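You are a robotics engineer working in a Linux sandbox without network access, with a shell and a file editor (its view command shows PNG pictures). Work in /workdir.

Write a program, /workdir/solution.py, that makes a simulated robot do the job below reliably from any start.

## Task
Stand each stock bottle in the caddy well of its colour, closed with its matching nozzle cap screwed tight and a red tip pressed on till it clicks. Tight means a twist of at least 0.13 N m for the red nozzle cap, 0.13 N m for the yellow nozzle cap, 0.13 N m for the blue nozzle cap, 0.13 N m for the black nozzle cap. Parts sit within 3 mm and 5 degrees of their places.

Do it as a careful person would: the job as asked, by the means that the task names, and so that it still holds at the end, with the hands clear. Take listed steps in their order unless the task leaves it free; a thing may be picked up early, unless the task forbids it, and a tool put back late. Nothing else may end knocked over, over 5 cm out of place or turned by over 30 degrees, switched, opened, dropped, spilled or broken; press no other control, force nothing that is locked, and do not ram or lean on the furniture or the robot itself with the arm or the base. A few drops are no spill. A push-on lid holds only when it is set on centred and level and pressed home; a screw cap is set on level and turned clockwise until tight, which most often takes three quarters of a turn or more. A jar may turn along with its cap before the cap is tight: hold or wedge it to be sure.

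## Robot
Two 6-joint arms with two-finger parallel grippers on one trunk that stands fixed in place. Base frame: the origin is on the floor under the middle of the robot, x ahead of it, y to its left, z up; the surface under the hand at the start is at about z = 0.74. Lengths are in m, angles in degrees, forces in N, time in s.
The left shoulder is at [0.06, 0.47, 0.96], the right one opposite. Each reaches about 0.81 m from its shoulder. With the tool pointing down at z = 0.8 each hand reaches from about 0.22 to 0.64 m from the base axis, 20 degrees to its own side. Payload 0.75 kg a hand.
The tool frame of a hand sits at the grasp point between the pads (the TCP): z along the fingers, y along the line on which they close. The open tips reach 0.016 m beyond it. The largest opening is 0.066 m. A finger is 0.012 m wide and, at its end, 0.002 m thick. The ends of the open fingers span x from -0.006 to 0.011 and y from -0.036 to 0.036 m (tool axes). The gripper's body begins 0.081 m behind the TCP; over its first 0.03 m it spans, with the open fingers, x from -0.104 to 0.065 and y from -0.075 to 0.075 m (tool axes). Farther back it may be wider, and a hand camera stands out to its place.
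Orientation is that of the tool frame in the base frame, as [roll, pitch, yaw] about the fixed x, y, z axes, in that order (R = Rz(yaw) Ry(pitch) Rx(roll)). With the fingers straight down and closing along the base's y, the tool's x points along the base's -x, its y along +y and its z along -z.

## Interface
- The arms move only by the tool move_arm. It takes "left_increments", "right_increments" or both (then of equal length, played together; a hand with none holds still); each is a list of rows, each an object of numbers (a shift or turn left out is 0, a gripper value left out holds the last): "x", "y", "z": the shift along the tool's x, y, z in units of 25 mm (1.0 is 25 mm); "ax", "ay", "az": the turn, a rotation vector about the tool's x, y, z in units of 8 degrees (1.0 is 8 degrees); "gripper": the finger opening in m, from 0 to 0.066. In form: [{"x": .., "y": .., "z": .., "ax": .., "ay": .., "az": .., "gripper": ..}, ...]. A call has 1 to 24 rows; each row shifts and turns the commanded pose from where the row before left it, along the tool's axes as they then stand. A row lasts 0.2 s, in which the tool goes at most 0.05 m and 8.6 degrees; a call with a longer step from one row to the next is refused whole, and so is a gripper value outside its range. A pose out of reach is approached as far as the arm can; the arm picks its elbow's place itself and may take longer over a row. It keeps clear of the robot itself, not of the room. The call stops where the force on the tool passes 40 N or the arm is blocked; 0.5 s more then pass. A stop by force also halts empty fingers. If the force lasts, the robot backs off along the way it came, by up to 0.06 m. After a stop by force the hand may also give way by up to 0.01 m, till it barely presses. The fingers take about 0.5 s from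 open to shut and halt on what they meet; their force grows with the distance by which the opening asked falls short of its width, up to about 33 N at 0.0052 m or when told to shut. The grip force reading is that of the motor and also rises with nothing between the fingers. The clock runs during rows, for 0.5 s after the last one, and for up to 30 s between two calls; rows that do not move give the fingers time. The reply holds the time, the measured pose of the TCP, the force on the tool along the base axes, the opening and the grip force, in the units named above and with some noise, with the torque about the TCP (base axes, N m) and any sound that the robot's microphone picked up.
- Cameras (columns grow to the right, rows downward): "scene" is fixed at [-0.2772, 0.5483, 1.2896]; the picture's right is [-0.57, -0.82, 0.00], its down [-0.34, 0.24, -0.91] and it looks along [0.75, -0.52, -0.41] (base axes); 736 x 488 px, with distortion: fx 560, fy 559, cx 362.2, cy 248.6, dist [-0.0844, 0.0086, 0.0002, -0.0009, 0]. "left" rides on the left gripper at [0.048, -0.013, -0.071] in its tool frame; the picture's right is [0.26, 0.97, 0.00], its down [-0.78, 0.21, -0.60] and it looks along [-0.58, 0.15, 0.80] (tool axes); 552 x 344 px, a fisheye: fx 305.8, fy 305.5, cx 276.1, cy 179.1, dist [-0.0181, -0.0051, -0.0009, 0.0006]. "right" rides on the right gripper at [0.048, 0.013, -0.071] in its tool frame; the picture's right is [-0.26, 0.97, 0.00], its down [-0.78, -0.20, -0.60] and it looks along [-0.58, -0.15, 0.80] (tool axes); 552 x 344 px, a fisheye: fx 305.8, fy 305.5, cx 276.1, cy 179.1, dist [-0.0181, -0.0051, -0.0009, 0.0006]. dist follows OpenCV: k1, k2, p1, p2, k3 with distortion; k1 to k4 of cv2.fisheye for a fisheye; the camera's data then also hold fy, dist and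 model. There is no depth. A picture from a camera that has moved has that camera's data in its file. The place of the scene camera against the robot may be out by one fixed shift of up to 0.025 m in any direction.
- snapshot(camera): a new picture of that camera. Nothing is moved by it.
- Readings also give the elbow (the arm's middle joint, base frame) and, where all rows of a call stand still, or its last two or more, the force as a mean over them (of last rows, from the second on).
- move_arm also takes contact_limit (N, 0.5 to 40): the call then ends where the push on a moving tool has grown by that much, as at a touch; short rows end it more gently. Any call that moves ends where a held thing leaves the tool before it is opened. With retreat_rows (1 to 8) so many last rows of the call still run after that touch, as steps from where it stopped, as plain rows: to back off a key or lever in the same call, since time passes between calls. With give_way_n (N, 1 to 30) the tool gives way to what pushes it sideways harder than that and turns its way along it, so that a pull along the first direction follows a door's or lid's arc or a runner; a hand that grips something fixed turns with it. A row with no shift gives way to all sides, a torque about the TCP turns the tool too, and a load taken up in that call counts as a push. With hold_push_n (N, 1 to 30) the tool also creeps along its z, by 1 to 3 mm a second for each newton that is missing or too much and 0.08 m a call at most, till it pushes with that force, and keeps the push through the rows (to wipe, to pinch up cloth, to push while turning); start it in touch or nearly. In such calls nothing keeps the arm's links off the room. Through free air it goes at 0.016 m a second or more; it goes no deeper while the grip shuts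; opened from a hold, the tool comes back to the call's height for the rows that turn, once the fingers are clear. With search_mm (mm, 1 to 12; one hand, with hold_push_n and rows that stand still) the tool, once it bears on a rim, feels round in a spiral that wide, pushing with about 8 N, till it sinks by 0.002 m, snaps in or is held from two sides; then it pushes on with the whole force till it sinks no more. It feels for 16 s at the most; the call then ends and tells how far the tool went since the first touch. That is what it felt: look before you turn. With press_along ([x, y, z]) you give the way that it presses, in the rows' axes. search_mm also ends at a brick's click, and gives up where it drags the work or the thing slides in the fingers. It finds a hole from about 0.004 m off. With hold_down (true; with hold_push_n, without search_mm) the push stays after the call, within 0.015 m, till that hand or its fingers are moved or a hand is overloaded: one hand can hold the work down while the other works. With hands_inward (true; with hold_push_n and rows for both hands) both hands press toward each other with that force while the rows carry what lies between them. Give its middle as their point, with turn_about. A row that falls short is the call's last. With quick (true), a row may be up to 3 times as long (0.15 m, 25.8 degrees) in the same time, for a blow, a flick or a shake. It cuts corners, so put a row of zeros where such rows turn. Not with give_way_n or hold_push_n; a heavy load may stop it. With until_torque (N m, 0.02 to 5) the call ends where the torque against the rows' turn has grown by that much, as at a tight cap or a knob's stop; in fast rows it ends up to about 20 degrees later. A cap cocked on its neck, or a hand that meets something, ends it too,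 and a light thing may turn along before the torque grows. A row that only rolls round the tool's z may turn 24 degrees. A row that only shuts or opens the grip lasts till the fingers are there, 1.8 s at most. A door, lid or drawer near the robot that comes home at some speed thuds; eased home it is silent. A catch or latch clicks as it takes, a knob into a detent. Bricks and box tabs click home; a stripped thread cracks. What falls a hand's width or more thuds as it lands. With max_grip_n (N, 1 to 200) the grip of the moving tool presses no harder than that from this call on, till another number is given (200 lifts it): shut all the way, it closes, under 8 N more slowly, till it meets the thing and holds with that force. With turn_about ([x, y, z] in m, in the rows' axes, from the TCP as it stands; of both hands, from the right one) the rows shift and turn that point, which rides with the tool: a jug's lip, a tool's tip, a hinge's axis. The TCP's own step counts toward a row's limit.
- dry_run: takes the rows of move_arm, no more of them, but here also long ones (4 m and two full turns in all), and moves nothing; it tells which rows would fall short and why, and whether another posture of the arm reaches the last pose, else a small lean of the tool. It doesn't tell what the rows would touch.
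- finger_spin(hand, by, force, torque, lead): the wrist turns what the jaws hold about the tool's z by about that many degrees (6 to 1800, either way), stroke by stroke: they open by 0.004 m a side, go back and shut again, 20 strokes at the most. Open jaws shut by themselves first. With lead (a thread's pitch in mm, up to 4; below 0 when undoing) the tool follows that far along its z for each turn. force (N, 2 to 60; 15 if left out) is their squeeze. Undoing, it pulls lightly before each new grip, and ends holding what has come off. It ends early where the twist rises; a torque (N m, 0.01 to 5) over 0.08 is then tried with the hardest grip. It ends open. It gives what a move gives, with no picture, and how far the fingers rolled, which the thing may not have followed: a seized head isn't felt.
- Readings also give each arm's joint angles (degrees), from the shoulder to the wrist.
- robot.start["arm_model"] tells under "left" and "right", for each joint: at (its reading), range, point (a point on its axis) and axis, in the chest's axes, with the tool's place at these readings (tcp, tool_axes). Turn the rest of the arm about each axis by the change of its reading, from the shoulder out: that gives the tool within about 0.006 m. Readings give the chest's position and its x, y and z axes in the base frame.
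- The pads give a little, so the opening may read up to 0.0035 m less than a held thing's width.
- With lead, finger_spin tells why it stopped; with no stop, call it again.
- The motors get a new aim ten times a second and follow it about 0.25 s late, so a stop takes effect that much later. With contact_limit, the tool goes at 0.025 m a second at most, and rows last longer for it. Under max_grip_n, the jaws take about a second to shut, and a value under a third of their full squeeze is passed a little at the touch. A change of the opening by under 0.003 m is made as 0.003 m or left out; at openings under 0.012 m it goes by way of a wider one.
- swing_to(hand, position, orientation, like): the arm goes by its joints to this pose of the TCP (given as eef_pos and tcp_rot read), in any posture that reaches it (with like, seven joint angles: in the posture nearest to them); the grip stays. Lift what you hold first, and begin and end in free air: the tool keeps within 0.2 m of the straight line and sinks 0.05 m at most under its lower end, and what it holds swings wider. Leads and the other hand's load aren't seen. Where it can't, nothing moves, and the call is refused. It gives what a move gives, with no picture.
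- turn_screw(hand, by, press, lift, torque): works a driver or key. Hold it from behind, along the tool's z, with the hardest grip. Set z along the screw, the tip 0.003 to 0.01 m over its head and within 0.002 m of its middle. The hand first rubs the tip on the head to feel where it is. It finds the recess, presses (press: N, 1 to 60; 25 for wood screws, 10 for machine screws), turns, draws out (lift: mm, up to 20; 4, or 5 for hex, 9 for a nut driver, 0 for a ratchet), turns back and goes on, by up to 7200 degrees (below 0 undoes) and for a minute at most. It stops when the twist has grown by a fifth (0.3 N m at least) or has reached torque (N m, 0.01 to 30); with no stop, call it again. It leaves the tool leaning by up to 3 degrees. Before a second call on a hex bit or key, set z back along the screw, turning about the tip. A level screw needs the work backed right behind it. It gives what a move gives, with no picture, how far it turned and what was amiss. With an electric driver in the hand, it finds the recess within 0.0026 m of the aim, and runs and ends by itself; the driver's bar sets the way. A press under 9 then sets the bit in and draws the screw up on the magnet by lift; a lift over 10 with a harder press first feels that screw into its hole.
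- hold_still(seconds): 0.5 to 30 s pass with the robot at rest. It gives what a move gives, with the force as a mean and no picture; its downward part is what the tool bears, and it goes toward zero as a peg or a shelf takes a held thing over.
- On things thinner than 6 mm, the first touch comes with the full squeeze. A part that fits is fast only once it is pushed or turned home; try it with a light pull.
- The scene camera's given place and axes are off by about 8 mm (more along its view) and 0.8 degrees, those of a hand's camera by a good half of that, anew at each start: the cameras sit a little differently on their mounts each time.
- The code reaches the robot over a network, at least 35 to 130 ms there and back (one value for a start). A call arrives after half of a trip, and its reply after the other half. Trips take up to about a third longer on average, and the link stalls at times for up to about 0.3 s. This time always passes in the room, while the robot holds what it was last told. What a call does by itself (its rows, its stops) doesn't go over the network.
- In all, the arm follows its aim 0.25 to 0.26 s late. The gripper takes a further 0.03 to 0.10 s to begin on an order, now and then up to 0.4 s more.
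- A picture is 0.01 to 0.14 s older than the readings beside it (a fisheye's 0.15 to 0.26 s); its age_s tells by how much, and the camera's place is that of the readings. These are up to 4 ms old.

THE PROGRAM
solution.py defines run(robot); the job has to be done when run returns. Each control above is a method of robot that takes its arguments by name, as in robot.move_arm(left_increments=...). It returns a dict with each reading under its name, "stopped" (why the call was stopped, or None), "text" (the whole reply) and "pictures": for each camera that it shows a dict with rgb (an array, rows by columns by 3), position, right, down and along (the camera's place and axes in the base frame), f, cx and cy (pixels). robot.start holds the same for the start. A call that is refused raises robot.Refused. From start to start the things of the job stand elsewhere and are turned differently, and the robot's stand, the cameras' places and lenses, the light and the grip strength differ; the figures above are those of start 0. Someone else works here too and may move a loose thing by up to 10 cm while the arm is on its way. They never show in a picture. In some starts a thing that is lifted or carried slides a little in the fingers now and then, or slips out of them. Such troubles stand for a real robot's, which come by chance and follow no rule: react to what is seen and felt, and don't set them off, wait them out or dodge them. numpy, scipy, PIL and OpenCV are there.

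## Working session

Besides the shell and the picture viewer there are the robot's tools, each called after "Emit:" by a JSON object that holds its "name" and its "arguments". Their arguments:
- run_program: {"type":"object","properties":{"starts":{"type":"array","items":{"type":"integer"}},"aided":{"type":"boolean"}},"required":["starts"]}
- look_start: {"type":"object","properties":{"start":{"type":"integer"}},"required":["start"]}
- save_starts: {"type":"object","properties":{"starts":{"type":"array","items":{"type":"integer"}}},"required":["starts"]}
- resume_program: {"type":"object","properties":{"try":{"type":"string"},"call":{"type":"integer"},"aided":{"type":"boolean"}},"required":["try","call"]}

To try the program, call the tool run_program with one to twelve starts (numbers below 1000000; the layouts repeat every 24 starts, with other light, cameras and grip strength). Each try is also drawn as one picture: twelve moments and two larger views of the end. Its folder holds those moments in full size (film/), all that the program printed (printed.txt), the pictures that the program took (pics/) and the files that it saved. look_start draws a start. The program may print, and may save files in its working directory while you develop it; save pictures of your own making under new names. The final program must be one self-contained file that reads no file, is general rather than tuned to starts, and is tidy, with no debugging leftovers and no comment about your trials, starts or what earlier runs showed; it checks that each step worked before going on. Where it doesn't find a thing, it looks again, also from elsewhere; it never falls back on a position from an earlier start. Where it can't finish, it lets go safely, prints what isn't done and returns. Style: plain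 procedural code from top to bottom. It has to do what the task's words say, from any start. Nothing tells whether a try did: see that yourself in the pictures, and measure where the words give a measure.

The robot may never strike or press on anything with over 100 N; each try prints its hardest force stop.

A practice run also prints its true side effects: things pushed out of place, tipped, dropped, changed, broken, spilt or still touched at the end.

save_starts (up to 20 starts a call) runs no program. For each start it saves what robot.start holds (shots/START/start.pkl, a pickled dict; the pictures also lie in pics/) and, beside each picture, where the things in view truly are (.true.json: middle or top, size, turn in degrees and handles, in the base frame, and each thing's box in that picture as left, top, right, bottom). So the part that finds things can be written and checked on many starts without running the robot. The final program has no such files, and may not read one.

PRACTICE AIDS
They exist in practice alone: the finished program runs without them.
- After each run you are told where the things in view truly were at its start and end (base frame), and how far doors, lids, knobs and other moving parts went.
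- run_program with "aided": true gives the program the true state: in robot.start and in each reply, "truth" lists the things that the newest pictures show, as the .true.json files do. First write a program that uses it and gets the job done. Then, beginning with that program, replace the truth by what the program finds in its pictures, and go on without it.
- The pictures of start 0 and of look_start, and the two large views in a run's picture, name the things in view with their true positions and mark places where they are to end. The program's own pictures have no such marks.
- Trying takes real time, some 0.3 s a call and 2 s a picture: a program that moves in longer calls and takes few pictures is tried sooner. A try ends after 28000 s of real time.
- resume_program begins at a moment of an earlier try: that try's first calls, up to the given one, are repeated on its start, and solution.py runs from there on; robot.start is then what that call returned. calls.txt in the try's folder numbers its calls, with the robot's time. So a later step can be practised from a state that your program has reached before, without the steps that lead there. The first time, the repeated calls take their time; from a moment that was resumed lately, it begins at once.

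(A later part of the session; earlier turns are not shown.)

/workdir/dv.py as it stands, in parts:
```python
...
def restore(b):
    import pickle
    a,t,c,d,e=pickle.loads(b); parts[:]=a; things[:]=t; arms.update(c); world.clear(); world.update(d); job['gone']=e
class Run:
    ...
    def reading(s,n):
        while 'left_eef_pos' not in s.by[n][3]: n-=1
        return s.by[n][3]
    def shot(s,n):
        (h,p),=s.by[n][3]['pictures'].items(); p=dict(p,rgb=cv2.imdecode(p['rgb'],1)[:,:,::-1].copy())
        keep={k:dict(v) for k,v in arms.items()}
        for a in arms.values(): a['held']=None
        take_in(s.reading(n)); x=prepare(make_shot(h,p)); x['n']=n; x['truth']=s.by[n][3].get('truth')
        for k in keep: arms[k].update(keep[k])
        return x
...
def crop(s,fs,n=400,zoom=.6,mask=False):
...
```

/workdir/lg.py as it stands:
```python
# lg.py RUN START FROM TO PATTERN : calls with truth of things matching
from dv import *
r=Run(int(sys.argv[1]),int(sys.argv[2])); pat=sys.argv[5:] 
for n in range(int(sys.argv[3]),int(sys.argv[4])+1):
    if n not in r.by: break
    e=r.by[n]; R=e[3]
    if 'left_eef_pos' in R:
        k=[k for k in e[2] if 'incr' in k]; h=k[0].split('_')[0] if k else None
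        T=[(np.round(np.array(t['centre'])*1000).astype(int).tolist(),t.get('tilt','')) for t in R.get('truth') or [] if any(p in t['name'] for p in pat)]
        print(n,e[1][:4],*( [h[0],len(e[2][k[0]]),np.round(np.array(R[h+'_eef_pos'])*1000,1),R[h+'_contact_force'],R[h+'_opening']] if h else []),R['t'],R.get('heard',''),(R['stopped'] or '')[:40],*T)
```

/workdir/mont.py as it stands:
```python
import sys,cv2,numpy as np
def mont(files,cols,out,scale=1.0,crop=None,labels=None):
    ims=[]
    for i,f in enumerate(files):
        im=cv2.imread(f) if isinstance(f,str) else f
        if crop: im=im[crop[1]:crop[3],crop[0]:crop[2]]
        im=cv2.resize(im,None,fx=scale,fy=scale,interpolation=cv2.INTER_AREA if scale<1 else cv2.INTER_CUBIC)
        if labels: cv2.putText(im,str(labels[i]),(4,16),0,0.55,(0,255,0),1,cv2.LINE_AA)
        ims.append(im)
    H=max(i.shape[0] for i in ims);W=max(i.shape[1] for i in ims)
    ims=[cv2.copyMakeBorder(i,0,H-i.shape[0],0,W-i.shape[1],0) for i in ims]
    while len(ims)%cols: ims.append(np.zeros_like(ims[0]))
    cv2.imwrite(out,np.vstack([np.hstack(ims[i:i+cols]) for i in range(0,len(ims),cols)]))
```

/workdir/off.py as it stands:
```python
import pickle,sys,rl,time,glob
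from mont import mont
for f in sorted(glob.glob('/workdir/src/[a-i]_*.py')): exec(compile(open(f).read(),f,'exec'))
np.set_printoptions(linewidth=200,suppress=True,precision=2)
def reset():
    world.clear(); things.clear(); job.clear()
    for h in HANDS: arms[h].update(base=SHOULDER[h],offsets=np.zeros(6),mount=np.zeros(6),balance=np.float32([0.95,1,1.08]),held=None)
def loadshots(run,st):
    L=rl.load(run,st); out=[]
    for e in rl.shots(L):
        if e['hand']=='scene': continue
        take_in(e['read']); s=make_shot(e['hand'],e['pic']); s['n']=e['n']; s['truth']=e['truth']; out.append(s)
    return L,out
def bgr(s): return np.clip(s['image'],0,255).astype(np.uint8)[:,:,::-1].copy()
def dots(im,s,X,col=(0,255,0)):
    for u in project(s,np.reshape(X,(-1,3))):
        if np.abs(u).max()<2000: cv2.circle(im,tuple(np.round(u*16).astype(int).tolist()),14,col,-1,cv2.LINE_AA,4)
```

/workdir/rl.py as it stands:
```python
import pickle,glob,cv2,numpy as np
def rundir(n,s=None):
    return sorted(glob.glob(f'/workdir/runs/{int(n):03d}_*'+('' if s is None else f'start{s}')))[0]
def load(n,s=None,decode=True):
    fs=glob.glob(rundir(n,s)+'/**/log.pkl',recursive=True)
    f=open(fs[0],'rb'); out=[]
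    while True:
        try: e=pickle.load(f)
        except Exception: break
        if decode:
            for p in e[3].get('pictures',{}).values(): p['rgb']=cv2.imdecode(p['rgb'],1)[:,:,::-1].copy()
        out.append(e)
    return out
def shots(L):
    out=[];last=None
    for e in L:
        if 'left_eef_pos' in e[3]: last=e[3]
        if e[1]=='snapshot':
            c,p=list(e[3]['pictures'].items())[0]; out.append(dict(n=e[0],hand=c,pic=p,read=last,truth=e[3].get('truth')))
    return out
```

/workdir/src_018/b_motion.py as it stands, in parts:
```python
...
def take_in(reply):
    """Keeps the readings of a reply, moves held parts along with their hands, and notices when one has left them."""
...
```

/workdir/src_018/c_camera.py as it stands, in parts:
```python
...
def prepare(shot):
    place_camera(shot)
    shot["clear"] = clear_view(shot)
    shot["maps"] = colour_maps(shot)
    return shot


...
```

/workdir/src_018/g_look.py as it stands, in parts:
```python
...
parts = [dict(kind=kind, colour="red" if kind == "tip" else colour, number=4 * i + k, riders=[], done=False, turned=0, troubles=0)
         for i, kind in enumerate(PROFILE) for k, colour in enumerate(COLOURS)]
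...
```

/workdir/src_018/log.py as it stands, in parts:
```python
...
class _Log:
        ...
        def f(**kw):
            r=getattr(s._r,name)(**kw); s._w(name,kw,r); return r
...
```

```bash
cd /workdir; cat src/g_look.py
```

```text
# ---------------------------------------------------------------- looking round

# Places and tool angles from which the left hand looks over the table; the right hand takes their mirror images.
SURVEY = ((0.22, 0.16, 1.01, -10, 20, 10), (0.49, 0.43, 1.04, -20, 50, -170), (0.51, 0.04, 1.01, -20, 40, -120),
          (0.56, 0.34, 1.1, -80, 50, 130), (0.28, 0.0, 1.03, -80, 0, -100), (0.39, 0.43, 1.02, -100, 50, -130),
          (0.46, 0.38, 1.03, -40, -10, 70), (0.32, 0.0, 1.01, 0, 60, -120))
parts = [dict(kind=kind, colour="red" if kind == "tip" else colour, number=4 * i + k, riders=[], done=False, turned=0, troubles=0)
         for i, kind in enumerate(PROFILE) for k, colour in enumerate(COLOURS)]


def known(part):
    return len(other_things(part)) < len(things)


def loose_parts(*kinds):
    """The parts of these kinds that are not fixed on another part."""
    riding = [rider["number"] for part in parts for rider, _ in part["riders"]]
    return [part for part in parts if part["kind"] in kinds and part["number"] not in riding]


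def look(hand):
    return prepare(take_shot(hand))


def survey(poses, shift=0.0):
    shots = []
    for hand, side in zip(HANDS, (1, -1)):
        park(other_hand(hand))
        set_fingers(hand, OPEN)
        for x, y, z, heading, lean, spin in poses:
            q = inverse(arms[hand]["base"], np.array([x - shift, side * (y - shift), z]), tool_axes(side * heading, lean, side * spin))
            if arm_gaps(hand, q, OPEN).min() > 0.01:
                travel(hand, q)
                shots.append(take_shot(hand))
    park("right")
    return shots


def fit_caddy(shots, spread, reaches):
    """The caddy's pose moved to where its edges are in the shots, and the share of the edges that agree then."""
    before, total, clears = world["caddy"], np.zeros(6), [shot["clear"].copy() for shot in shots]
    for shot, clear in zip(shots, clears):
        for thing in things:
            if thing["kind"] == "bottle":
                blot(clear, shot, hull_points(thing), 3)
    for reach in reaches:
        origin = world["caddy"][0]
        J, miss, weight = map(np.concatenate, zip(*[caddy_misses(shot, reach, origin, clear) for shot, clear in zip(shots, clears)]))
        change = robust_step(J, miss, weight, np.array(spread), -total, reach)
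        total += change
        world["caddy"] = shifted(world["caddy"], change, origin)
    pose, world["caddy"] = world["caddy"], before
    return pose, np.sum((weight > 0.3) & (np.abs(miss - J @ change) < 1.5)) / (np.sum(weight >= 0) + 5)


def find_caddy(shots):
    """Fits the caddy where it was or, failing that, where one of the shots shows it; the bottles in it go along."""
    spread, reaches, fits = [0.01, 0.01, 0.002, 0.05, 0.05, 0.1], (14, 10, 6, 4, 3, 2), []
    for start in itertools.chain([world["caddy"]], (sight_caddy(shot)[1] for shot in shots)):
        if start is not None and not any(share > 0.6 for _, share in fits):
            world["caddy"] = start
            fits.append(fit_caddy(shots, spread, reaches))
    world["caddy"] = max(fits, key=lambda entry: entry[1])[0]
    for bottle in loose_parts("bottle"):
        if bottle["done"]:
            put(bottle, *well_floor(bottle["colour"]))


def absent(part, shots):
    """Whether the shots clearly show that a part is not in its place."""
    seen = fit(part, views_of(part, shots), [0.002] * 3 + [0.01] * 3, slack=0.004)
    return seen["shown"] > 40 and seen["match"] < 0.4


def check_done(shots):
    """Takes back what the shots do not bear out: a bottle in its well, the tip on it."""
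    for bottle in loose_parts("bottle"):
        if bottle["done"] and absent(bottle, shots):
            bottle["done"] = False
        elif bottle["done"] and absent(family(bottle)[2], shots):
            things[:] = other_things(family(bottle)[2])
            bottle["done"], family(bottle)[1]["riders"] = False, []


def note_found(part, found):
    put(part, found["p"], found["axis"])
    if not known(part):
        things.extend(family(part))


def take_stock(shots):
    """Checks the known parts against the shots and searches them for the others.

    The first round is lenient, since parts that are not yet known may hide each other; the second goes strip by strip.
    """
    for least, strips in ((0.5, 1), (0.6, 4)):
        centres = [(0.48, ((k + 0.5) / strips - 0.5) * 1.12) for k in range(strips)]
        for part in loose_parts(*PROFILE):
            if known(part) and not part["done"]:
                seen = best_fit(part, shots, 0.004)
                if plausible(seen, least):
                    note_found(part, seen)
                else:
                    things[:] = other_things(*family(part))
        for part in loose_parts(*PROFILE):
            found = None if known(part) else search(part, shots, centres, (0.3, 0.56 / strips), least)
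            if found:
                note_found(part, found)


def seek(part):
    """Looks for a missing part from close by, spot after spot, beginning where it was last. Tells whether it is found."""
    spots = np.array([[x, y, BOARD_Z] for x in (0.33, 0.48, 0.63) for y in np.arange(-3, 4) * 0.15])
    last = part.get("p", np.array([0.45, {"bottle": 0.3, "cap": -0.3, "tip": 0}[part["kind"]], BOARD_Z]))
    shots = []
    for spot in spots[np.argsort(norm(spots - last))]:
        hand = min(HANDS, key=lambda side: norm(spot - SHOULDER[side]) + bool(arms[side]["held"]))
        park(other_hand(hand))
        set_fingers(hand, OPEN)
        across = unit(np.cross(spot - SHOULDER[hand], EZ))
        for wanted in ([EZ], [0.8 * EZ + across, 0.8 * EZ - across]):
            q = plan_view(hand, spot, (), (0.28, 0.34), wanted)
            if q is not None and find_way(hand, joints(hand), q) is not None:
                travel(hand, q)
                shots.append(look(hand))
        found = search(part, shots, [spot], (0.14, 0.14)) if len(shots) > 1 else None
        if found:
            note_found(part, found)
            return True
    return False


def confirm(thing, shots):
    """Fits a part that rests where it is believed to be; one that is hidden is left as it is."""
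    seen = refit(thing, shots)
    if seen["shown"] > 15 and seen["match"] < 0.45:
        lose(thing, "is not where it was")
    if seen["shown"] > 15:
        seen = rested(seen)
        put(thing, seen["p"], seen["axis"])


def grip_spread(thing):
    """How far a part may shift and turn in the fingers, along the tool's axes."""
    play = 0.001 + 0.1 * RADIUS[thing["kind"]]
    return [play, 0.0015, play, 0.015, 0.1, 0.015]


def note_grip(hand, seen):
    p, R = tool_pose(hand)
    arms[hand]["grip"] = (seen["p"] - p) @ R, seen["axis"] @ R
    put(arms[hand]["held"], seen["p"], seen["axis"])


def check_grip(hand, shots):
    """Measures how the held part sits in the fingers, trying also how it may have slid or swung in them."""
    thing, (p, R) = arms[hand]["held"], tool_pose(hand)
    step, pivot = 0.5 * RADIUS[thing["kind"]], p + R @ [0.0034, 0, 0.01]
    best = fit(thing, views_of(thing, shots), grip_spread(thing), R, slack=0.006)
    if best["shown"] > 15 and best["match"] < 0.7:
        lead = best["evidence"] + 6
        for angle, along, across in itertools.product(range(-60, 61, 15), range(-2, 3), range(-1, 2)):
            at, axis = shifted((thing["p"], thing["axis"]), np.r_[0, 0, 0, angle * DEG * R[:, 1]], pivot)
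            guess = dict(thing, p=at + step * (along * axis + 0.8 * across * np.cross(axis, R[:, 1])), axis=axis)
            seen = fit(guess, views_of(guess, shots), grip_spread(thing), R, slack=0.6 * step)
            merit = seen["evidence"] - abs(angle) / 10 - abs(along) - abs(across)
            if merit > lead and seen["match"] > 0.55:
                best, lead = seen, merit
    if best["shown"] > 15 and best["match"] > 0.4:
        note_grip(hand, best)


def fit_pair(hand, pair, poses, shots, change):
    """Fits the held part and the part that it goes on at once; a shot by the other hand shifts as a whole.

    change is the first guess of how both have moved from poses and how that shot is shifted. Gives the evidence, the poses and the shots.
    """
    spread = np.r_[grip_spread(pair[0]), 0.006, 0.006, 0.002, [0.004] * 3, [0.003] * 3]
    axes, total, fitted = np.eye(15), 0, poses
    axes[:6, :6] = np.kron(np.eye(2), tool_pose(hand)[1])
    for slack in (0.004, 0.003, 0.003, 0.002, 0.001, 0, 0, 0):
        total = total + change
        fitted = [shifted(pose, move, pose[0] + pose[1] * BODY[part["kind"]] / 2) for part, pose, move in zip(pair, fitted, (axes @ change)[:12].reshape(2, 6))]
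        blocks, moved = [], [dict(shot, at=shot["at"] + total[12:] * (shot["hand"] != hand)) for shot in shots]
        for part, pose in zip(pair, fitted):
            put(part, *pose)
        for shot in moved:
            shot["clear"] = clear_view(shot)
            for k, part in enumerate(pair):
                reach = reach_for(part, shot, slack)
                own, miss, weight, _, contrast = thing_misses(part, shot, view_of(part, shot), reach)
                J = np.zeros((len(own), 15))
                J[:, 6 * k:6 * k + 6], J[:, 12:] = own, -own[:, :3] * (shot["hand"] != hand)
                blocks.append((J @ axes, miss, weight, contrast))
        J, miss, weight, contrast = map(np.concatenate, zip(*blocks))
        change = robust_step(J, miss, weight, np.hypot(spread, 0.7 * total), -total, reach)
    met = np.clip(weight / 0.5, 0, 1) * np.exp(-0.5 * (miss / 1.3) ** 2)
    return np.sum((met + contrast - 0.6)[weight >= 0]) - 2 * np.sum(np.log1p(0.5 * (total / spread) ** 2)), fitted, moved


def line_up(hand, base, shots):
    """Measures the held part against the part that it goes on. Tells whether that one is seen in its place."""
    pair = arms[hand]["held"], base
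    poses, ray = [(part["p"], part["axis"]) for part in pair], unit(middle(pair[0]) - shots[0]["at"])
    guesses = [np.r_[step * ray @ tool_pose(hand)[1], np.zeros(12)] for step in (0, 0.004, -0.004, -0.008, -0.012, -0.016)]
    guesses += [np.r_[np.zeros(6), shift, np.zeros(6)] for shift in 0.008 * ring_directions(6)]
    if len(shots) > 1:
        guesses += [np.r_[np.zeros(12), shift] for shift in 0.0045 * ring_directions(6) @ shots[1]["axes"].T]
    _, poses, shots = max((fit_pair(hand, pair, poses, shots, guess) for guess in guesses), key=lambda entry: entry[0])
    for part, pose in zip(pair, poses):
        put(part, *pose)
    note_grip(hand, pair[0])
    return fit(base, views_of(base, shots), [1e-5] * 6, slack=0)["match"] > 0.45


def line_up_with_well(hand, shots):
    """Fits the caddy and then the held bottle; a shot by the other hand is shifted to agree on the caddy."""
    pose, share = fit_caddy(shots, [0.004, 0.004, 0.001, 0.005, 0.005, 0.02], (10, 7, 5, 3, 2))
    require(share > 0.4, "the caddy is not where it was")
    world["caddy"] = pose
    for shot in shots[1:]:
        shot["at"] = shot["at"] + pose[0] - fit_caddy([shot], [0.001] * 3 + [1e-5] * 3, (4, 3, 2))[0][0]
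    check_grip(hand, shots)


def side_shots(hand, point, left_out):
    """A shot of a point by the other hand, across the view of this hand's camera, if there is such a view.

    A finger would hide a tip from the side, so that is seen from higher up and from beyond the fingers' ends.
    """
    helper, (p, R) = other_hand(hand), tool_pose(hand)
    ray = unit((point - p - R @ [0.048, 0, -0.071]) * [1, 1, 0])
    slant = 0.75 * ray + 0.8 * EZ if arms[hand]["held"]["kind"] == "tip" else 0.35 * EZ
    q = plan_view(helper, point, left_out, (0.17, 0.22, 0.28, 0.35), [slant + side * np.cross(ray, EZ) for side in (1, -1)])
    if q is None or find_way(helper, joints(helper), q) is None:
        return []
    set_fingers(helper, OPEN)
    travel(helper, q)
    shot = look(helper)
    park(helper)
    return [shot]
```

```bash
cd /workdir; grep -h ' caddy \[' runs/01[678]_*/trace.txt | awk '{print $NF, (split($0,a,",")>1)}' | sort -n | awk '{printf "%s/%s ",$1,$2}'; echo; echo 113; sed -n 322,362p runs/018_start113/trace.txt | cut -c1-170; echo 121; sed -n 120,150p runs/018_start121/trace.txt | cut -c1-170; echo 115; sed -n 222,250p runs/018_start115/trace.txt | cut -c1-170
```

```text
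0.27/0 0.39/1 0.42/1 0.73/0 0.75/1 0.80/0 0.82/0 0.83/0 0.83/1 0.84/0 0.84/1 0.86/0 0.86/0 0.86/0 0.86/0 0.86/0 0.86/1 0.87/1 0.87/1 0.87/1 0.88/0 0.88/0 0.89/0 0.89/0 0.89/1 0.90/0 0.90/1 0.90/1 0.90/1 0.90/1 0.91/0 0.91/0 0.91/0 0.91/0 0.91/1 0.91/1 0.91/1 0.92/0 0.92/0 0.92/0 0.92/0 0.92/0 0.92/1 0.92/1 0.92/1 0.92/1 0.92/1 0.93/0 0.93/0 0.93/0 0.93/0 0.93/1 0.93/1 0.93/1 0.93/1 0.93/1 0.94/0 0.94/0 0.94/0 0.94/1 0.94/1 0.94/1 0.94/1 0.94/1 0.94/1 0.94/1 0.94/1 0.94/1 0.95/0 0.95/0 0.95/0 0.95/0 0.95/0 0.95/1 0.95/1 0.95/1 0.95/1 0.96/0 0.96/0 0.96/0 0.96/1 0.96/1 0.96/1 0.97/0 0.97/1 0.97/1 0.97/1 0.97/1 0.97/1 0.97/1 0.97/1 0.97/1 0.98/1 0.98/1 0.98/1 0.98/1 0.98/1 0.98/1 0.98/1 0.98/1 0.98/1 0.98/1 0.98/1 0.98/1 0.98/1 0.98/1 0.98/1 0.98/1 0.98/1 0.98/1 0.98/1 0.99/1 0.99/1 0.99/1 0.99/1 
113
777 1458 ...  line_up held [-0.8  0.3  1.5] base [-1.4 -3.7 -0.9] side [-0.6 -1.4 -1.7] True [248, 249, 249, 248, 248, 248, 248, 248, 249, 248, 248, 249, 248, 248, 249, 2
779 1462 ..  near e [ 0.6  0.1 -0.4] 0.5 F[-0.1  1.   2.2] o11.2  
780 1464 ..  bear () e [ 0.3 -0.6  4.7] 0.2 F[-0.3  1.2  2.2] o11.2  
781 1465 ..  bear (3, 6, 6) e [ 1.  -0.5  1.9] 0.6 F[ 0.   1.4 11.1] o11.2  snap
782 1466 .. let_go right
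785 1470 . stand_in_well blue bottle2
785 1470 .. grasp blue bottle2
789 1478 ...  fit blue bottle [789] d [ 0.1 -0.2  0. ] 0.0 m0.82 a0.00 c0.00
795 1486 ...  shut right [130. 19. 6.0 65] cost 0.8 e [0.1 0.5 0.6] F[ 3.2  2.8 -0.1] o49.9   33.6
796 1489 .. aim right blue bottle2
800 1498 ...  grip blue bottle [800] (array([-0.8,  0.3,  1. ]), np.float64(0.3))
800 1498 ... side_shots right
805 1511 ...  caddy [800, 804] [0.8 0.1 0.1] 0.93
805 1511 ...  caddy [804] [-0.1  0.   0.1] 0.91
805 1511 ...  grip blue bottle [800, 804] (array([-1. , -0.3, -2.7]), np.float64(0.7))
812 1518 ..  near e [-0.8  0.3 -0.3] 0.2 F[-6.6 -4.2 -2.9] o49.9  
813 1520 ..  bear () e [ 1.6  0.6 28.4] 0.4 F[ 0.3 -0.6 -0.4] o49.9  
814 1523 ..  bear (2, 4, 4) e [1.5 0.6 1.2] 0.3 F[-4.9 -1.3  5.5] o49.9  
814 1523 .. let_go right
819 1529 ..  fit blue bottle [819] d [-0.  -0.4 -0.2] 0.7 m0.33 a0.00 c0.00
819 1529 .. !! the blue bottle does not stand on the floor of its well
819 1529 . free_hands
821 1535 . survey
877 1649 .  caddy [825, 829, 832, 835, 838, 841, 844, 847, 853, 857, 860, 863, 866, 869, 872, 875] [-0.1  0.7 -0.3] 0.97
877 1649 .  fit red bottle [832, 860, 847, 875, 838, 825, 844, 853] d [-1.   0.7  0.4] 0.2 m0.96 a0.77 c0.56
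877 1649 .  fit red tip [832, 860, 847, 838, 825, 835, 853, 841] d [-1.1  0.8  0.7] 0.1 m0.93 a0.73 c0.47
877 1649 .  fit yellow bottle [832, 860, 847, 875, 838, 866, 853, 825] d [-1.  -0.9  0.2] 0.3 m0.96 a0.72 c0.29
877 1649 .  fit red tip [832, 860, 847, 875, 866, 853, 825, 863] d [-0.3 -1.1  0.3] 0.1 m0.94 a0.84 c0.79
877 1649 .  fit black bottle [860, 847, 872, 838, 857, 875, 863, 869] d [-0.5 -0.9 -0. ] 0.4 m0.94 a0.79 c0.41
877 1649 .  fit red tip [860, 872, 863, 857, 869, 866, 853, 835] d [-0.3 -1.3  0.5] 0.1 m0.95 a0.85 c0.78
877 1649 . take_stock
877 1649 .  stock missing []
877 1649 . free_hands
877 1649 . free_hands
877 1649 . survey
933 1765 .  caddy [881, 885, 888, 891, 894, 897, 900, 903, 909, 913, 916, 919, 922, 925, 928, 931] [-0.1 -0.  -0. ] 0.98
933 1765 .  fit red bottle [888, 916, 903, 931, 894, 881, 900, 909] d [-1.3  0.6  0.5] 0.1 m0.94 a0.76 c0.56
933 1765 .  fit red tip [888, 916, 903, 894, 881, 891, 909, 897] d [-0.9  0.8  0.9] 0.0 m0.90 a0.70 c0.43
933 1765 .  fit yellow bottle [888, 916, 903, 931, 894, 922, 909, 881] d [-0.2 -1.1  0. ] 0.1 m0.96 a0.69 c0.26
933 1765 .  fit red tip [888, 916, 931, 922, 909, 881, 919, 891] d [ 0.1 -1.4  0.1] 0.0 m0.93 a0.84 c0.78
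933 1765 .  fit blue bottle [888, 916, 903, 931, 922, 909, 928, 919] d [1.4 0.8 0.1] 0.3 m0.96 a0.66 c0.38
121
324 610 ...  twist 0.37
324 610 ... let_go right
327 614 .. let_go left
329 617 . press_tip_on blue bottle2
329 617 .. grasp red tip8
335 633 ...  fit red tip [335] d [3.8 0.5 0.1] 2.1 m0.89 a0.78 c0.92
340 639 ... let_go left
342 642 ... !! the fingers have missed the red tip
342 642 . free_hands
344 650 . survey
400 760 .  caddy [348, 352, 355, 358, 361, 364, 367, 370, 376, 380, 383, 386, 389, 392, 395, 398] [-0.6 -1.8 -0.1] 0.98
400 760 .  fit black bottle [383, 355, 370, 398, 395, 389, 386, 380] d [-0.7 -0.5 -0.5] 0.3 m0.93 a0.70 c0.36
400 760 .  fit red tip [383, 395, 386, 389, 380, 376, 392, 358] d [-0.8 -0.4 -0.3] 0.1 m0.98 a0.86 c0.79
400 760 . take_stock
400 760 .  stock missing []
400 760 . press_tip_on blue bottle2
400 760 .. grasp red tip10
404 779 ...  fit red tip [404] d [1.7 0.9 0. ] 1.2 m0.93 a0.82 c0.93
408 784 ...  shut left [10. -84. 12.0 22] cost 4.1 e [ 0.7  0.7 -0.7] F[-2.1  4.7  3.8] o11.2   32.8
409 786 .. aim left blue bottle2
413 795 ...  grip red tip [413] (array([ 0.7,  1. , -0. ]), np.float64(0.4))
413 795 ... side_shots left
418 805 ...  fit blue cap [413, 417] d [-0.  0. -0.] 0.0 m0.84 a0.77 c0.73
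418 805 ...  line_up held [-1.1  1.7  1.7] base [ 1.   3.1 -1.3] side [ 0.9  3.  -0.6] True [197, 196, 195, 194, 196, 194, 194, 196, 196, 194, 195, 195, 183, 196, 195, 19
421 810 ..  near e [ 0.7 -0.2  0.5] 0.4 F[0.4 0.5 1.1] o11.2  
422 812 ..  bear () e [ 0.9 -0.2  5.2] 0.4 F[ 0.9 -0.3  1.5] o11.2  
423 813 ..  bear (3, 6, 6) e [ 0.4 -0.3  2.4] 0.5 F[-0.5  1.1 11.1] o11.2  snap
424 814 .. let_go left
427 818 . stand_in_well blue bottle2
427 818 .. grasp blue bottle2
432 830 ...  fit blue bottle [432] d [-1.2 -2.9  0. ] 0.1 m0.94 a0.43 c0.00
115
430 849 ....  fit black cap [430] d [-3.7 -0.5 -0.2] 0.6 m0.17 a0.08 c-0.06
430 849 ....  fit black cap [430] d [0.5 0.1 0. ] 0.2 m0.17 a0.07 c-0.07
430 849 ....  fit black cap [430] d [0.4 0.2 0. ] 0.0 m0.02 a0.02 c-0.04
430 849 ....  fit black cap [430] d [-0.3  0.  -0. ] 0.0 m0.00 a0.01 c0.01
430 849 ....  fit black cap [430] d [-0.4 -0.4 -0. ] 0.1 m0.01 a0.03 c-0.01
430 849 ....  fit black cap [430] d [-0.5 -0.4 -0. ] 0.0 m0.02 a0.03 c-0.03
430 849 ....  fit black cap [430] d [-0.6 -0.  -0. ] 0.2 m0.06 a0.04 c-0.06
430 849 ....  fit black cap [430] d [ 1.9 -0.5  0.1] 0.2 m0.18 a0.08 c-0.08
430 849 ....  fit black cap [430] d [-4.1  0.4 -0.2] 0.4 m0.10 a0.07 c-0.07
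430 849 ....  fit black cap [430] d [-0.4  0.  -0. ] 0.1 m0.00 a0.02 c0.00
430 849 .... !! the black cap is not where it was
430 849 . free_hands
432 856 . survey
488 971 .  caddy [436, 440, 443, 446, 449, 452, 455, 458, 464, 468, 471, 474, 477, 480, 483, 486] [ 0.6 -0.1  0.3] 0.99
488 971 .  fit yellow bottle [471, 443, 458, 486, 477, 483, 474, 464] d [-0.5 -1.4  0.3] 0.3 m0.93 a0.69 c0.42
488 971 .  fit red tip [471, 486, 477, 474, 468, 464, 480, 436] d [ 0.6 -1.4  0. ] 0.1 m0.97 a0.87 c0.80
488 971 .  fit blue bottle [471, 458, 483, 474, 486, 468, 480, 477] d [1.9 0.3 0. ] 0.2 m0.95 a0.69 c0.47
488 971 .  fit red tip [471, 474, 468, 477, 480, 464, 446] d [2.3 0.6 0.6] 0.1 m0.97 a0.88 c0.89
488 971 . take_stock
488 971 .  stock missing []
488 971 . close_bottle black bottle3
488 971 .. set_cap_on black bottle3 black cap7
488 971 ... grasp black cap7
492 983 ....  fit black cap [492] d [-0.1 -0.3  0.2] 0.0 m0.89 a0.76 c0.34
500 993 ....  shut right [7. -10. 10.0 54] cost 3.8 e [-0.   0.1 -0.6] F[ 9.7  0.  -1. ] o37.1   33.1
501 995 ... aim right black bottle3
505 1006 ....  grip black cap [505] (array([ 1.3,  0. , -1.7]), np.float64(1.0))
505 1006 .... side_shots right
510 1018 ....  fit black bottle [505, 509] d [ 0. -0.  0.] 0.0 m0.96 a0.79 c0.27
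```

```bash
cd /workdir; ./py lg.py 018 115 418 432 'black nozzle cap' | cut -c1-170; echo; ./py lg.py 018 121 329 343 'tip' | cut -c1-230; cat sh.py; cat dv.py
```

```text
418 move l 2 [352.9 -64.9 827.6] [-1.1, 3.7, -0.1] 0.0496 827.9   ([622, -355, 762], 16)
419 move l 1 [350.8 -66.1 822. ] [-2.2, 4.0, 0.8] 0.0496 828.7   ([622, -355, 762], 16)
420 move l 2 [350.1 -66.6 820.6] [-1.4, 0.2, -4.3] 0.0496 829.7   ([622, -355, 762], 16)
421 move l 2 [351.9 -66.3 822.3] [1.1, -4.5, -5.6] 0.0496 830.7   ([622, -355, 762], 16)
422 move l 5 [352.9 -63.9 816.2] [0.2, -0.5, 0.7] 0.0496 832.4   ([622, -355, 762], 16)
423 move l 2 [353.1 -63.8 816.3] [1.4, -2.4, -1.4] 0.0496 833.4   ([622, -355, 762], 16)
424 move l 1 [353.8 -64.  817.5] [0.2, -0.8, 0.5] 0.0646 834.4   ([622, -355, 762], 16)
425 move l 8 [334.1 -29.  841.6] [2.2, -3.1, -3.5] 0.0646 836.7   ([622, -355, 762], 16)
426 move l 21 [ 245.7  420.6 1082.6] [1.4, -0.2, 1.4] 0.0646 842.5   ([622, -355, 762], 16)
427 move r 1 [ 239.7 -422.4 1080.9] [-0.3, -0.1, -0.9] 0.0541 843.5   ([622, -355, 762], 16)
428 move r 17 [ 603.8 -349.6  805.5] [-4.6, -0.7, 1.1] 0.0541 847.7   ([650, -428, 758], 2)
429 hold 848.8   ([650, -430, 757], 0)
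431 move r 13 [ 603.4 -352.9 1011.5] [0.3, 1.1, -3.1] 0.0541 852.5   ([650, -430, 757], 0)
432 move r 14 [ 243.4 -421.5 1081.3] [2.5, 0.4, 1.6] 0.0541 856.0   ([650, -430, 757], 0)

329 move l 8 [338.8  -7.  840.9] [1.7, -2.8, -3.3] 0.0652 616.7   ([310, -31, 755], 93) ([284, 104, 746], 93) ([338, 25, 755], 93) ([524, -122, 938], 0)
330 move r 16 [ 238.5 -416.7 1080.1] [1.9, 1.2, 2.4] 0.054 623.6   ([310, -31, 755], 93) ([284, 104, 746], 93) ([338, 25, 755], 93) ([524, -122, 938], 0)
331 move l 1 [339.5  -5.9 842. ] [1.8, -2.6, -3.5] 0.0224 625.1   ([310, -31, 755], 93) ([284, 104, 746], 93) ([338, 25, 755], 93) ([524, -122, 938], 0)
332 move l 24 [281.5 -54.5 809. ] [-0.9, 9.3, 1.1] 0.0224 631.2   ([310, -31, 755], 93) ([284, 104, 746], 93) ([338, 25, 755], 93) ([524, -122, 938], 0)
333 move l 1 [282.5 -50.1 807.5] [-2.2, 8.0, 1.2] 0.0224 632.0   ([310, -31, 755], 93) ([284, 104, 746], 93) ([338, 25, 755], 93) ([524, -122, 938], 0)
334 hold 633.1   ([310, -31, 755], 93) ([284, 104, 746], 93) ([338, 25, 755], 93) ([524, -122, 938], 0)
336 move l 6 [301.9 -42.6 774.2] [-1.9, 8.4, 1.9] 0.0224 635.2   ([310, -31, 755], 93) ([284, 104, 746], 93) ([338, 25, 755], 93) ([524, -122, 938], 0)
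337 move l 2 [301.7 -41.3 774.3] [-1.6, 7.9, 1.1] 0.0224 636.1   ([310, -31, 755], 93) ([284, 104, 746], 93) ([338, 25, 755], 93) ([524, -122, 938], 0)
338 move l 2 [305.3 -40.  769. ] [-0.8, -2.5, 2.1] 0.0224 637.1   ([310, -31, 755], 93) ([284, 104, 746], 93) ([338, 25, 755], 93) ([524, -122, 938], 0)
339 move l 2 [306.9 -39.7 767.7] [-2.0, 3.8, 3.1] 0.0224 638.0   ([310, -31, 755], 93) ([284, 104, 746], 93) ([338, 25, 755], 93) ([524, -122, 938], 0)
340 move l 1 [301.8 -41.6 765.1] [-2.3, -1.2, 1.7] 0.0096 639.2   ([300, -34, 762], 96) ([284, 104, 746], 93) ([338, 25, 755], 93) ([524, -122, 938], 0)
341 move l 1 [306.5 -39.6 766.1] [-1.2, 4.1, 0.9] 0.0216 640.1   ([305, -32, 755], 92) ([284, 104, 746], 93) ([338, 25, 755], 93) ([524, -122, 938], 0)
342 move l 8 [285.4 -49.8 805.4] [0.4, 0.5, -1.6] 0.0216 642.3   ([288, -25, 746], 93) ([284, 104, 746], 93) ([338, 25, 755], 93) ([524, -122, 938], 0)
343 move l 10 [284.9 -49.9 930.3] [-1.5, 8.4, -0.4] 0.0216 644.9   ([288, -25, 746], 93) ([284, 104, 746], 93) ([338, 25, 755], 93) ([524, -122, 938], 0)
import rl,sys
from mont import mont
L=rl.load(int(sys.argv[1]),int(sys.argv[2])); S=rl.shots(L)
if len(sys.argv)>3: S=eval('S[%s]'%sys.argv[3])
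cols=3 if len(S)<10 else 4 if len(S)<21 else 5
mont([s['pic']['rgb'][:,:,::-1].copy() for s in S],cols,'v/a.png',min(1,3.0/cols),labels=[s['n'] for s in S])
from off import *
def restore(b):
    import pickle
    a,t,c,d,e=pickle.loads(b); parts[:]=a; things[:]=t; arms.update(c); world.clear(); world.update(d); job['gone']=e
class Run:
    def __init__(s,run,st):
        s.L=rl.load(run,st,decode=False); s.by={e[0]:e for e in s.L if not e[1].startswith('note')}
        s.fits=[e for e in s.L if e[1]=='note:fit']; s.states=[e for e in s.L if e[1]=='note:state']
    def reading(s,n):
        while 'left_eef_pos' not in s.by[n][3]: n-=1
        return s.by[n][3]
    def shot(s,n):
        (h,p),=s.by[n][3]['pictures'].items(); p=dict(p,rgb=cv2.imdecode(p['rgb'],1)[:,:,::-1].copy())
        keep={k:dict(v) for k,v in arms.items()}
        for a in arms.values(): a['held']=None
        take_in(s.reading(n)); x=prepare(make_shot(h,p)); x['n']=n; x['truth']=s.by[n][3].get('truth')
        for k in keep: arms[k].update(keep[k])
        return x
    def state(s,n,fn=None):
        e=[e for e in s.states if e[0]<=n and (fn is None or e[2]['fn']==fn)][-1]; restore(e[2]['state']); take_in(s.reading(e[0])); return e
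def crop(s,fs,n=400,zoom=.6,mask=False):
    if isinstance(fs,dict): fs=[fs]
    u=project(s,np.vstack([hull_points(f) for f in fs])); c=(u.min(0)+u.max(0))/2; h=max((u.max(0)-u.min(0)).max()*zoom,20); k=n/2/h
    im=bgr(s)
    if mask: im=(im*(0.6+0.4*s['clear'][...,None])).astype(np.uint8)
    im=cv2.warpAffine(im,np.array([[k,0,n/2-k*c[0]],[0,k,n/2-k*c[1]]]),(n,n),flags=cv2.INTER_CUBIC)
    for f in fs:
        for p in project(s,outline(f,s['at'],RADIUS[f['kind']]/6)[0]): cv2.circle(im,tuple(np.round((p-c)*k+n/2).astype(int).tolist()),1,(0,255,0),-1)
    return im
def tr(s,kind=None):
    return [(t['name'],np.round(np.array(t.get('centre',t.get('top')))*1000,1).tolist(),t.get('tilt')) for t in s['truth'] or [] if kind is None or kind in t['name']]
def commanded(r,hand):
    """commanded joint angles after each call (valid until the first stop)"""
    p,R=read_pose(r.by[0][3],hand); out={}; q=read_joints(r.by[0][3],hand)
    for n in sorted(r.by):
        e=r.by[n]; rows=e[2].get(hand+'_increments')
        if not rows: continue
        for w in rows:
            p=p+R@np.array([w.get(k,0) for k in 'xyz'])*.025; R=R@turn(np.array([w.get(k,0) for k in('ax','ay','az')])*8*DEG)
        rd=read_joints(e[3],hand)
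        if e[3]['stopped']: p,R=read_pose(e[3],hand)
        out[n]=(inverse(SHOULDER[hand],p,R,rd),rd)
    return out
```

```bash
cd /workdir; cat > t36.py <<'E'
from dv import *
r=Run(18,113); ims=[]
for n in (789,819):
    e=[e for e in r.fits if e[0]==n][-1]; restore(e[2]['state']); s=r.shot(n); take_in(r.reading(n)); s=prepare(s); f=dict(e[2]['after'],riders=parts[2]['riders'])
    print({k:f[k] for k in('match','shown','agreement')})
    ims+=[cv2.resize(bgr(s),(642,400)),crop(s,f,mask=True)]
cv2.imwrite('v/a.png',np.vstack([np.hstack(ims[:2]),np.hstack(ims[2:])]))
E
./py t36.py; sed -n 1,135p src/e_things.py
```

```text
{'match': np.float64(0.8235294117647058), 'shown': np.int64(29), 'agreement': np.float64(0.0)}
{'match': np.float64(0.3333333333333333), 'shown': np.int64(28), 'agreement': np.float64(0.0)}


# ---------------------------------------------------------------- finding the parts

def along_axis(thing, height):
    return thing["p"] + height * thing["axis"]


def middle(thing):
    return along_axis(thing, BODY[thing["kind"]] / 2)


def length(thing):
    return PROFILE[thing["kind"]][-1, 0]


def hull_points(thing, count=16):
    rings = [ring_directions(count) * radius + EZ * height for height, radius in PROFILE[thing["kind"]][1:-1]]
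    return thing["p"] + np.vstack(rings) @ turn_onto(EZ, thing["axis"]).T


def beyond_edge(fixture, half, points):
    return (np.abs((points - world[fixture][0]) @ world[fixture][1])[..., :2] - half).max(-1)


def ground(points):
    return np.where(beyond_edge("board", BOARD_HALF, points) < 0, BOARD_Z, TABLE_Z)


def resting_height(kind, axis):
    """How high the middle of a part with this axis is over its lowest point."""
    height, radius = PROFILE[kind].T
    return np.max((BODY[kind] / 2 - height) * axis[2] + radius * norm(axis[:2]))


def outline(thing, eye, spacing):
    """The outline of a part as seen from eye: points, tangents, outward directions, and which bound its colour."""
    profile, a = PROFILE[thing["kind"]], thing["axis"]
    level = (eye - thing["p"]) @ a
    toward = eye - along_axis(thing, level)
    frame = np.array([unit(toward), np.cross(a, unit(toward)), a])
    view = (eye - thing["p"]) @ frame.T
    normals = unit(np.diff(profile, axis=0)) * [1, -1]
    limits = normals[:, 0] * profile[:-1, 1] - normals[:, 1] * (level - profile[:-1, 0])
    parts = []
    for k, ((sideways, upward), (height, radius)) in enumerate(zip(normals, profile)):
        if abs(limits[k]) < sideways * view[0]:
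            for angle in np.arccos(limits[k] / (sideways * view[0])) * np.array([1, -1]):
                out = np.array([np.cos(angle), np.sin(angle), 0])
                points, tangents = line_points(*[z * EZ + r * out for z, r in profile[k:k + 2]], spacing)
                parts.append((points, tangents, 0 * points + sideways * out + upward * EZ))
        if radius > 0:
            out = ring_directions(int(2 * np.pi * radius / spacing) + 6)
            below, above = (normals[j, 0] * view[0] * out[:, 0] > limits[j] for j in (k - 1, k))
            painted = thing["kind"] == "bottle" and abs(height - BODY["bottle"]) < 1e-6
            out, mean = out[above if painted else below != above], (0, 1) if painted else normals[k - 1] + normals[k]
            parts.append((height * EZ + radius * out, np.cross(EZ, out), mean[0] * out + mean[1] * EZ))
    points, tangents, outward = map(np.vstack, zip(*parts))
    rays = points[:, None] + unit(view - points)[:, None] * np.linspace(-2, 2, 20)[:, None] * RADIUS[thing["kind"]]
    within = norm(rays[..., :2]) < np.interp(rays[..., 2], *profile[1:-1].T, left=0, right=0) - 0.0008
    shown = ~within.any(1) | ((outward[:, 2] == 1) & (outward[:, 0] == 0))
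    coloured = (points[:, 2] < BODY["bottle"] + 1e-6)[shown]
    return thing["p"] + points[shown] @ frame, tangents[shown] @ frame, outward[shown] @ frame, coloured


def view_of(thing, shot):
    """The clear view of a shot, without what stands between the camera and this part."""
    clear, (p, R) = shot["clear"].copy(), world["caddy"]
    for other in other_things(thing):
        if norm(middle(other) - shot["at"]) < norm(middle(thing) - shot["at"]):
            blot(clear, shot, hull_points(other), 1)
    ends = (np.array([middle(thing), shot["at"]]) - p) @ R
    if not ((ends > [*CADDY_HALF, 0]).all(0).any() or (ends[:, :2] < -CADDY_HALF).all(0).any()):
        blot(clear, shot, caddy_corners(), 1)
    return clear


def thing_misses(thing, shot, clear, reach):
    radius, pixel = RADIUS[thing["kind"]], norm(middle(thing) - shot["at"]) / shot["focus"][0]
    points, along, outward, coloured = outline(thing, shot["at"], max(3.5 * pixel, radius / 8))
    J, miss, weight = edge_misses(shot, points, along, outward, reach, middle(thing), shot["maps"][thing["colour"]], clear,
                                  np.where(coloured, 0.25, 0.6), radius / pixel * (0.35 if thing["kind"] == "bottle" else 0.05))
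    within, without = (sample(shot["maps"][thing["colour"]], project(shot, points + share * radius * unit(outward))) for share in (-0.35, 0.3))
    sunk = (beyond_edge("caddy", CADDY_HALF, points) < 0) & ((points - world["caddy"][0]) @ world["caddy"][1][:, 2] < 0.004)
    return J, miss, np.where(sunk, -1, weight), coloured, within - without


def views_of(thing, shots, most=8):
    """The nearest shots that show some of the part, each with its clear view."""
    views = []
    for shot in sorted(shots, key=lambda shot: norm(middle(thing) - shot["at"])):
        pixels = project(shot, hull_points(thing, 8))
        if len(views) < most and sample(shot["clear"], pixels).mean() > 0.1:
            clear = view_of(thing, shot)
            if sample(clear, pixels).mean() > 0.1:
                views.append((shot, clear))
    return views


def reach_for(thing, shot, slack):
    """The pixels within which to seek the edges of a part that may be off by slack."""
    return int(min(3 + slack * shot["focus"][0] / norm(middle(thing) - shot["at"]), 40))


def fit(thing, views, spread, frame=np.eye(3), slack=0.005):
    """The part moved to where its outline meets the edges in the views, with how well they agree then.

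    spread tells how far it may shift and turn along the axes of frame, slack how far off the edges may be at first.
    """
    thing, total, axes = dict(thing, agreement=0, contrast=0, evidence=0, match=0, shown=0), np.zeros(6), np.kron(np.eye(2), frame)
    if not views:
        return thing
    for share in (1, 0.7, 0.5, 0.3, 0.15, 0):
        reaches = [reach_for(thing, shot, share * slack) for shot, _ in views]
        J, miss, weight, coloured, contrast = map(np.concatenate, zip(*[thing_misses(thing, *view, reach) for view, reach in zip(views, reaches)]))
        change = robust_step(J @ axes, miss, weight, np.array(spread), -total, max(reaches))
        total += change
        thing["p"], thing["axis"] = shifted((thing["p"], thing["axis"]), axes @ change, middle(thing))
    left, shown = miss - J @ axes @ change, weight >= 0
    met = np.clip(weight / 0.5, 0, 1) * np.exp(-0.5 * (left / 1.3) ** 2)
    thing["shown"] = shown.sum()
    thing["match"] = np.sum((weight > 0.12) & (np.abs(left) < 2)) / (shown.sum() + 5)
    thing["agreement"] = met[shown & coloured].sum() / (np.sum(shown & coloured) + 5)
    thing["contrast"] = contrast[shown & coloured].sum() / (np.sum(shown & coloured) + 5)
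    thing["evidence"] = np.sum((met - 0.4 + (contrast - 0.2) * coloured)[shown])
    return thing


def rested(thing):
    """The part laid exactly on board or table, if it stands or lies flat there."""
    kind, axis = thing["kind"], thing["axis"]
    flat = EZ if axis[2] > 0.7 else unit(unit(axis * [1, 1, 0]) - EZ * 0.05 * (kind == "tip"))
    centre = np.r_[middle(thing)[:2], ground(middle(thing)) + resting_height(kind, flat)]
    if angle_between(axis, flat) > (10 if kind == "tip" else 5) * DEG or norm(centre - middle(thing)) > 0.004:
        return thing
```

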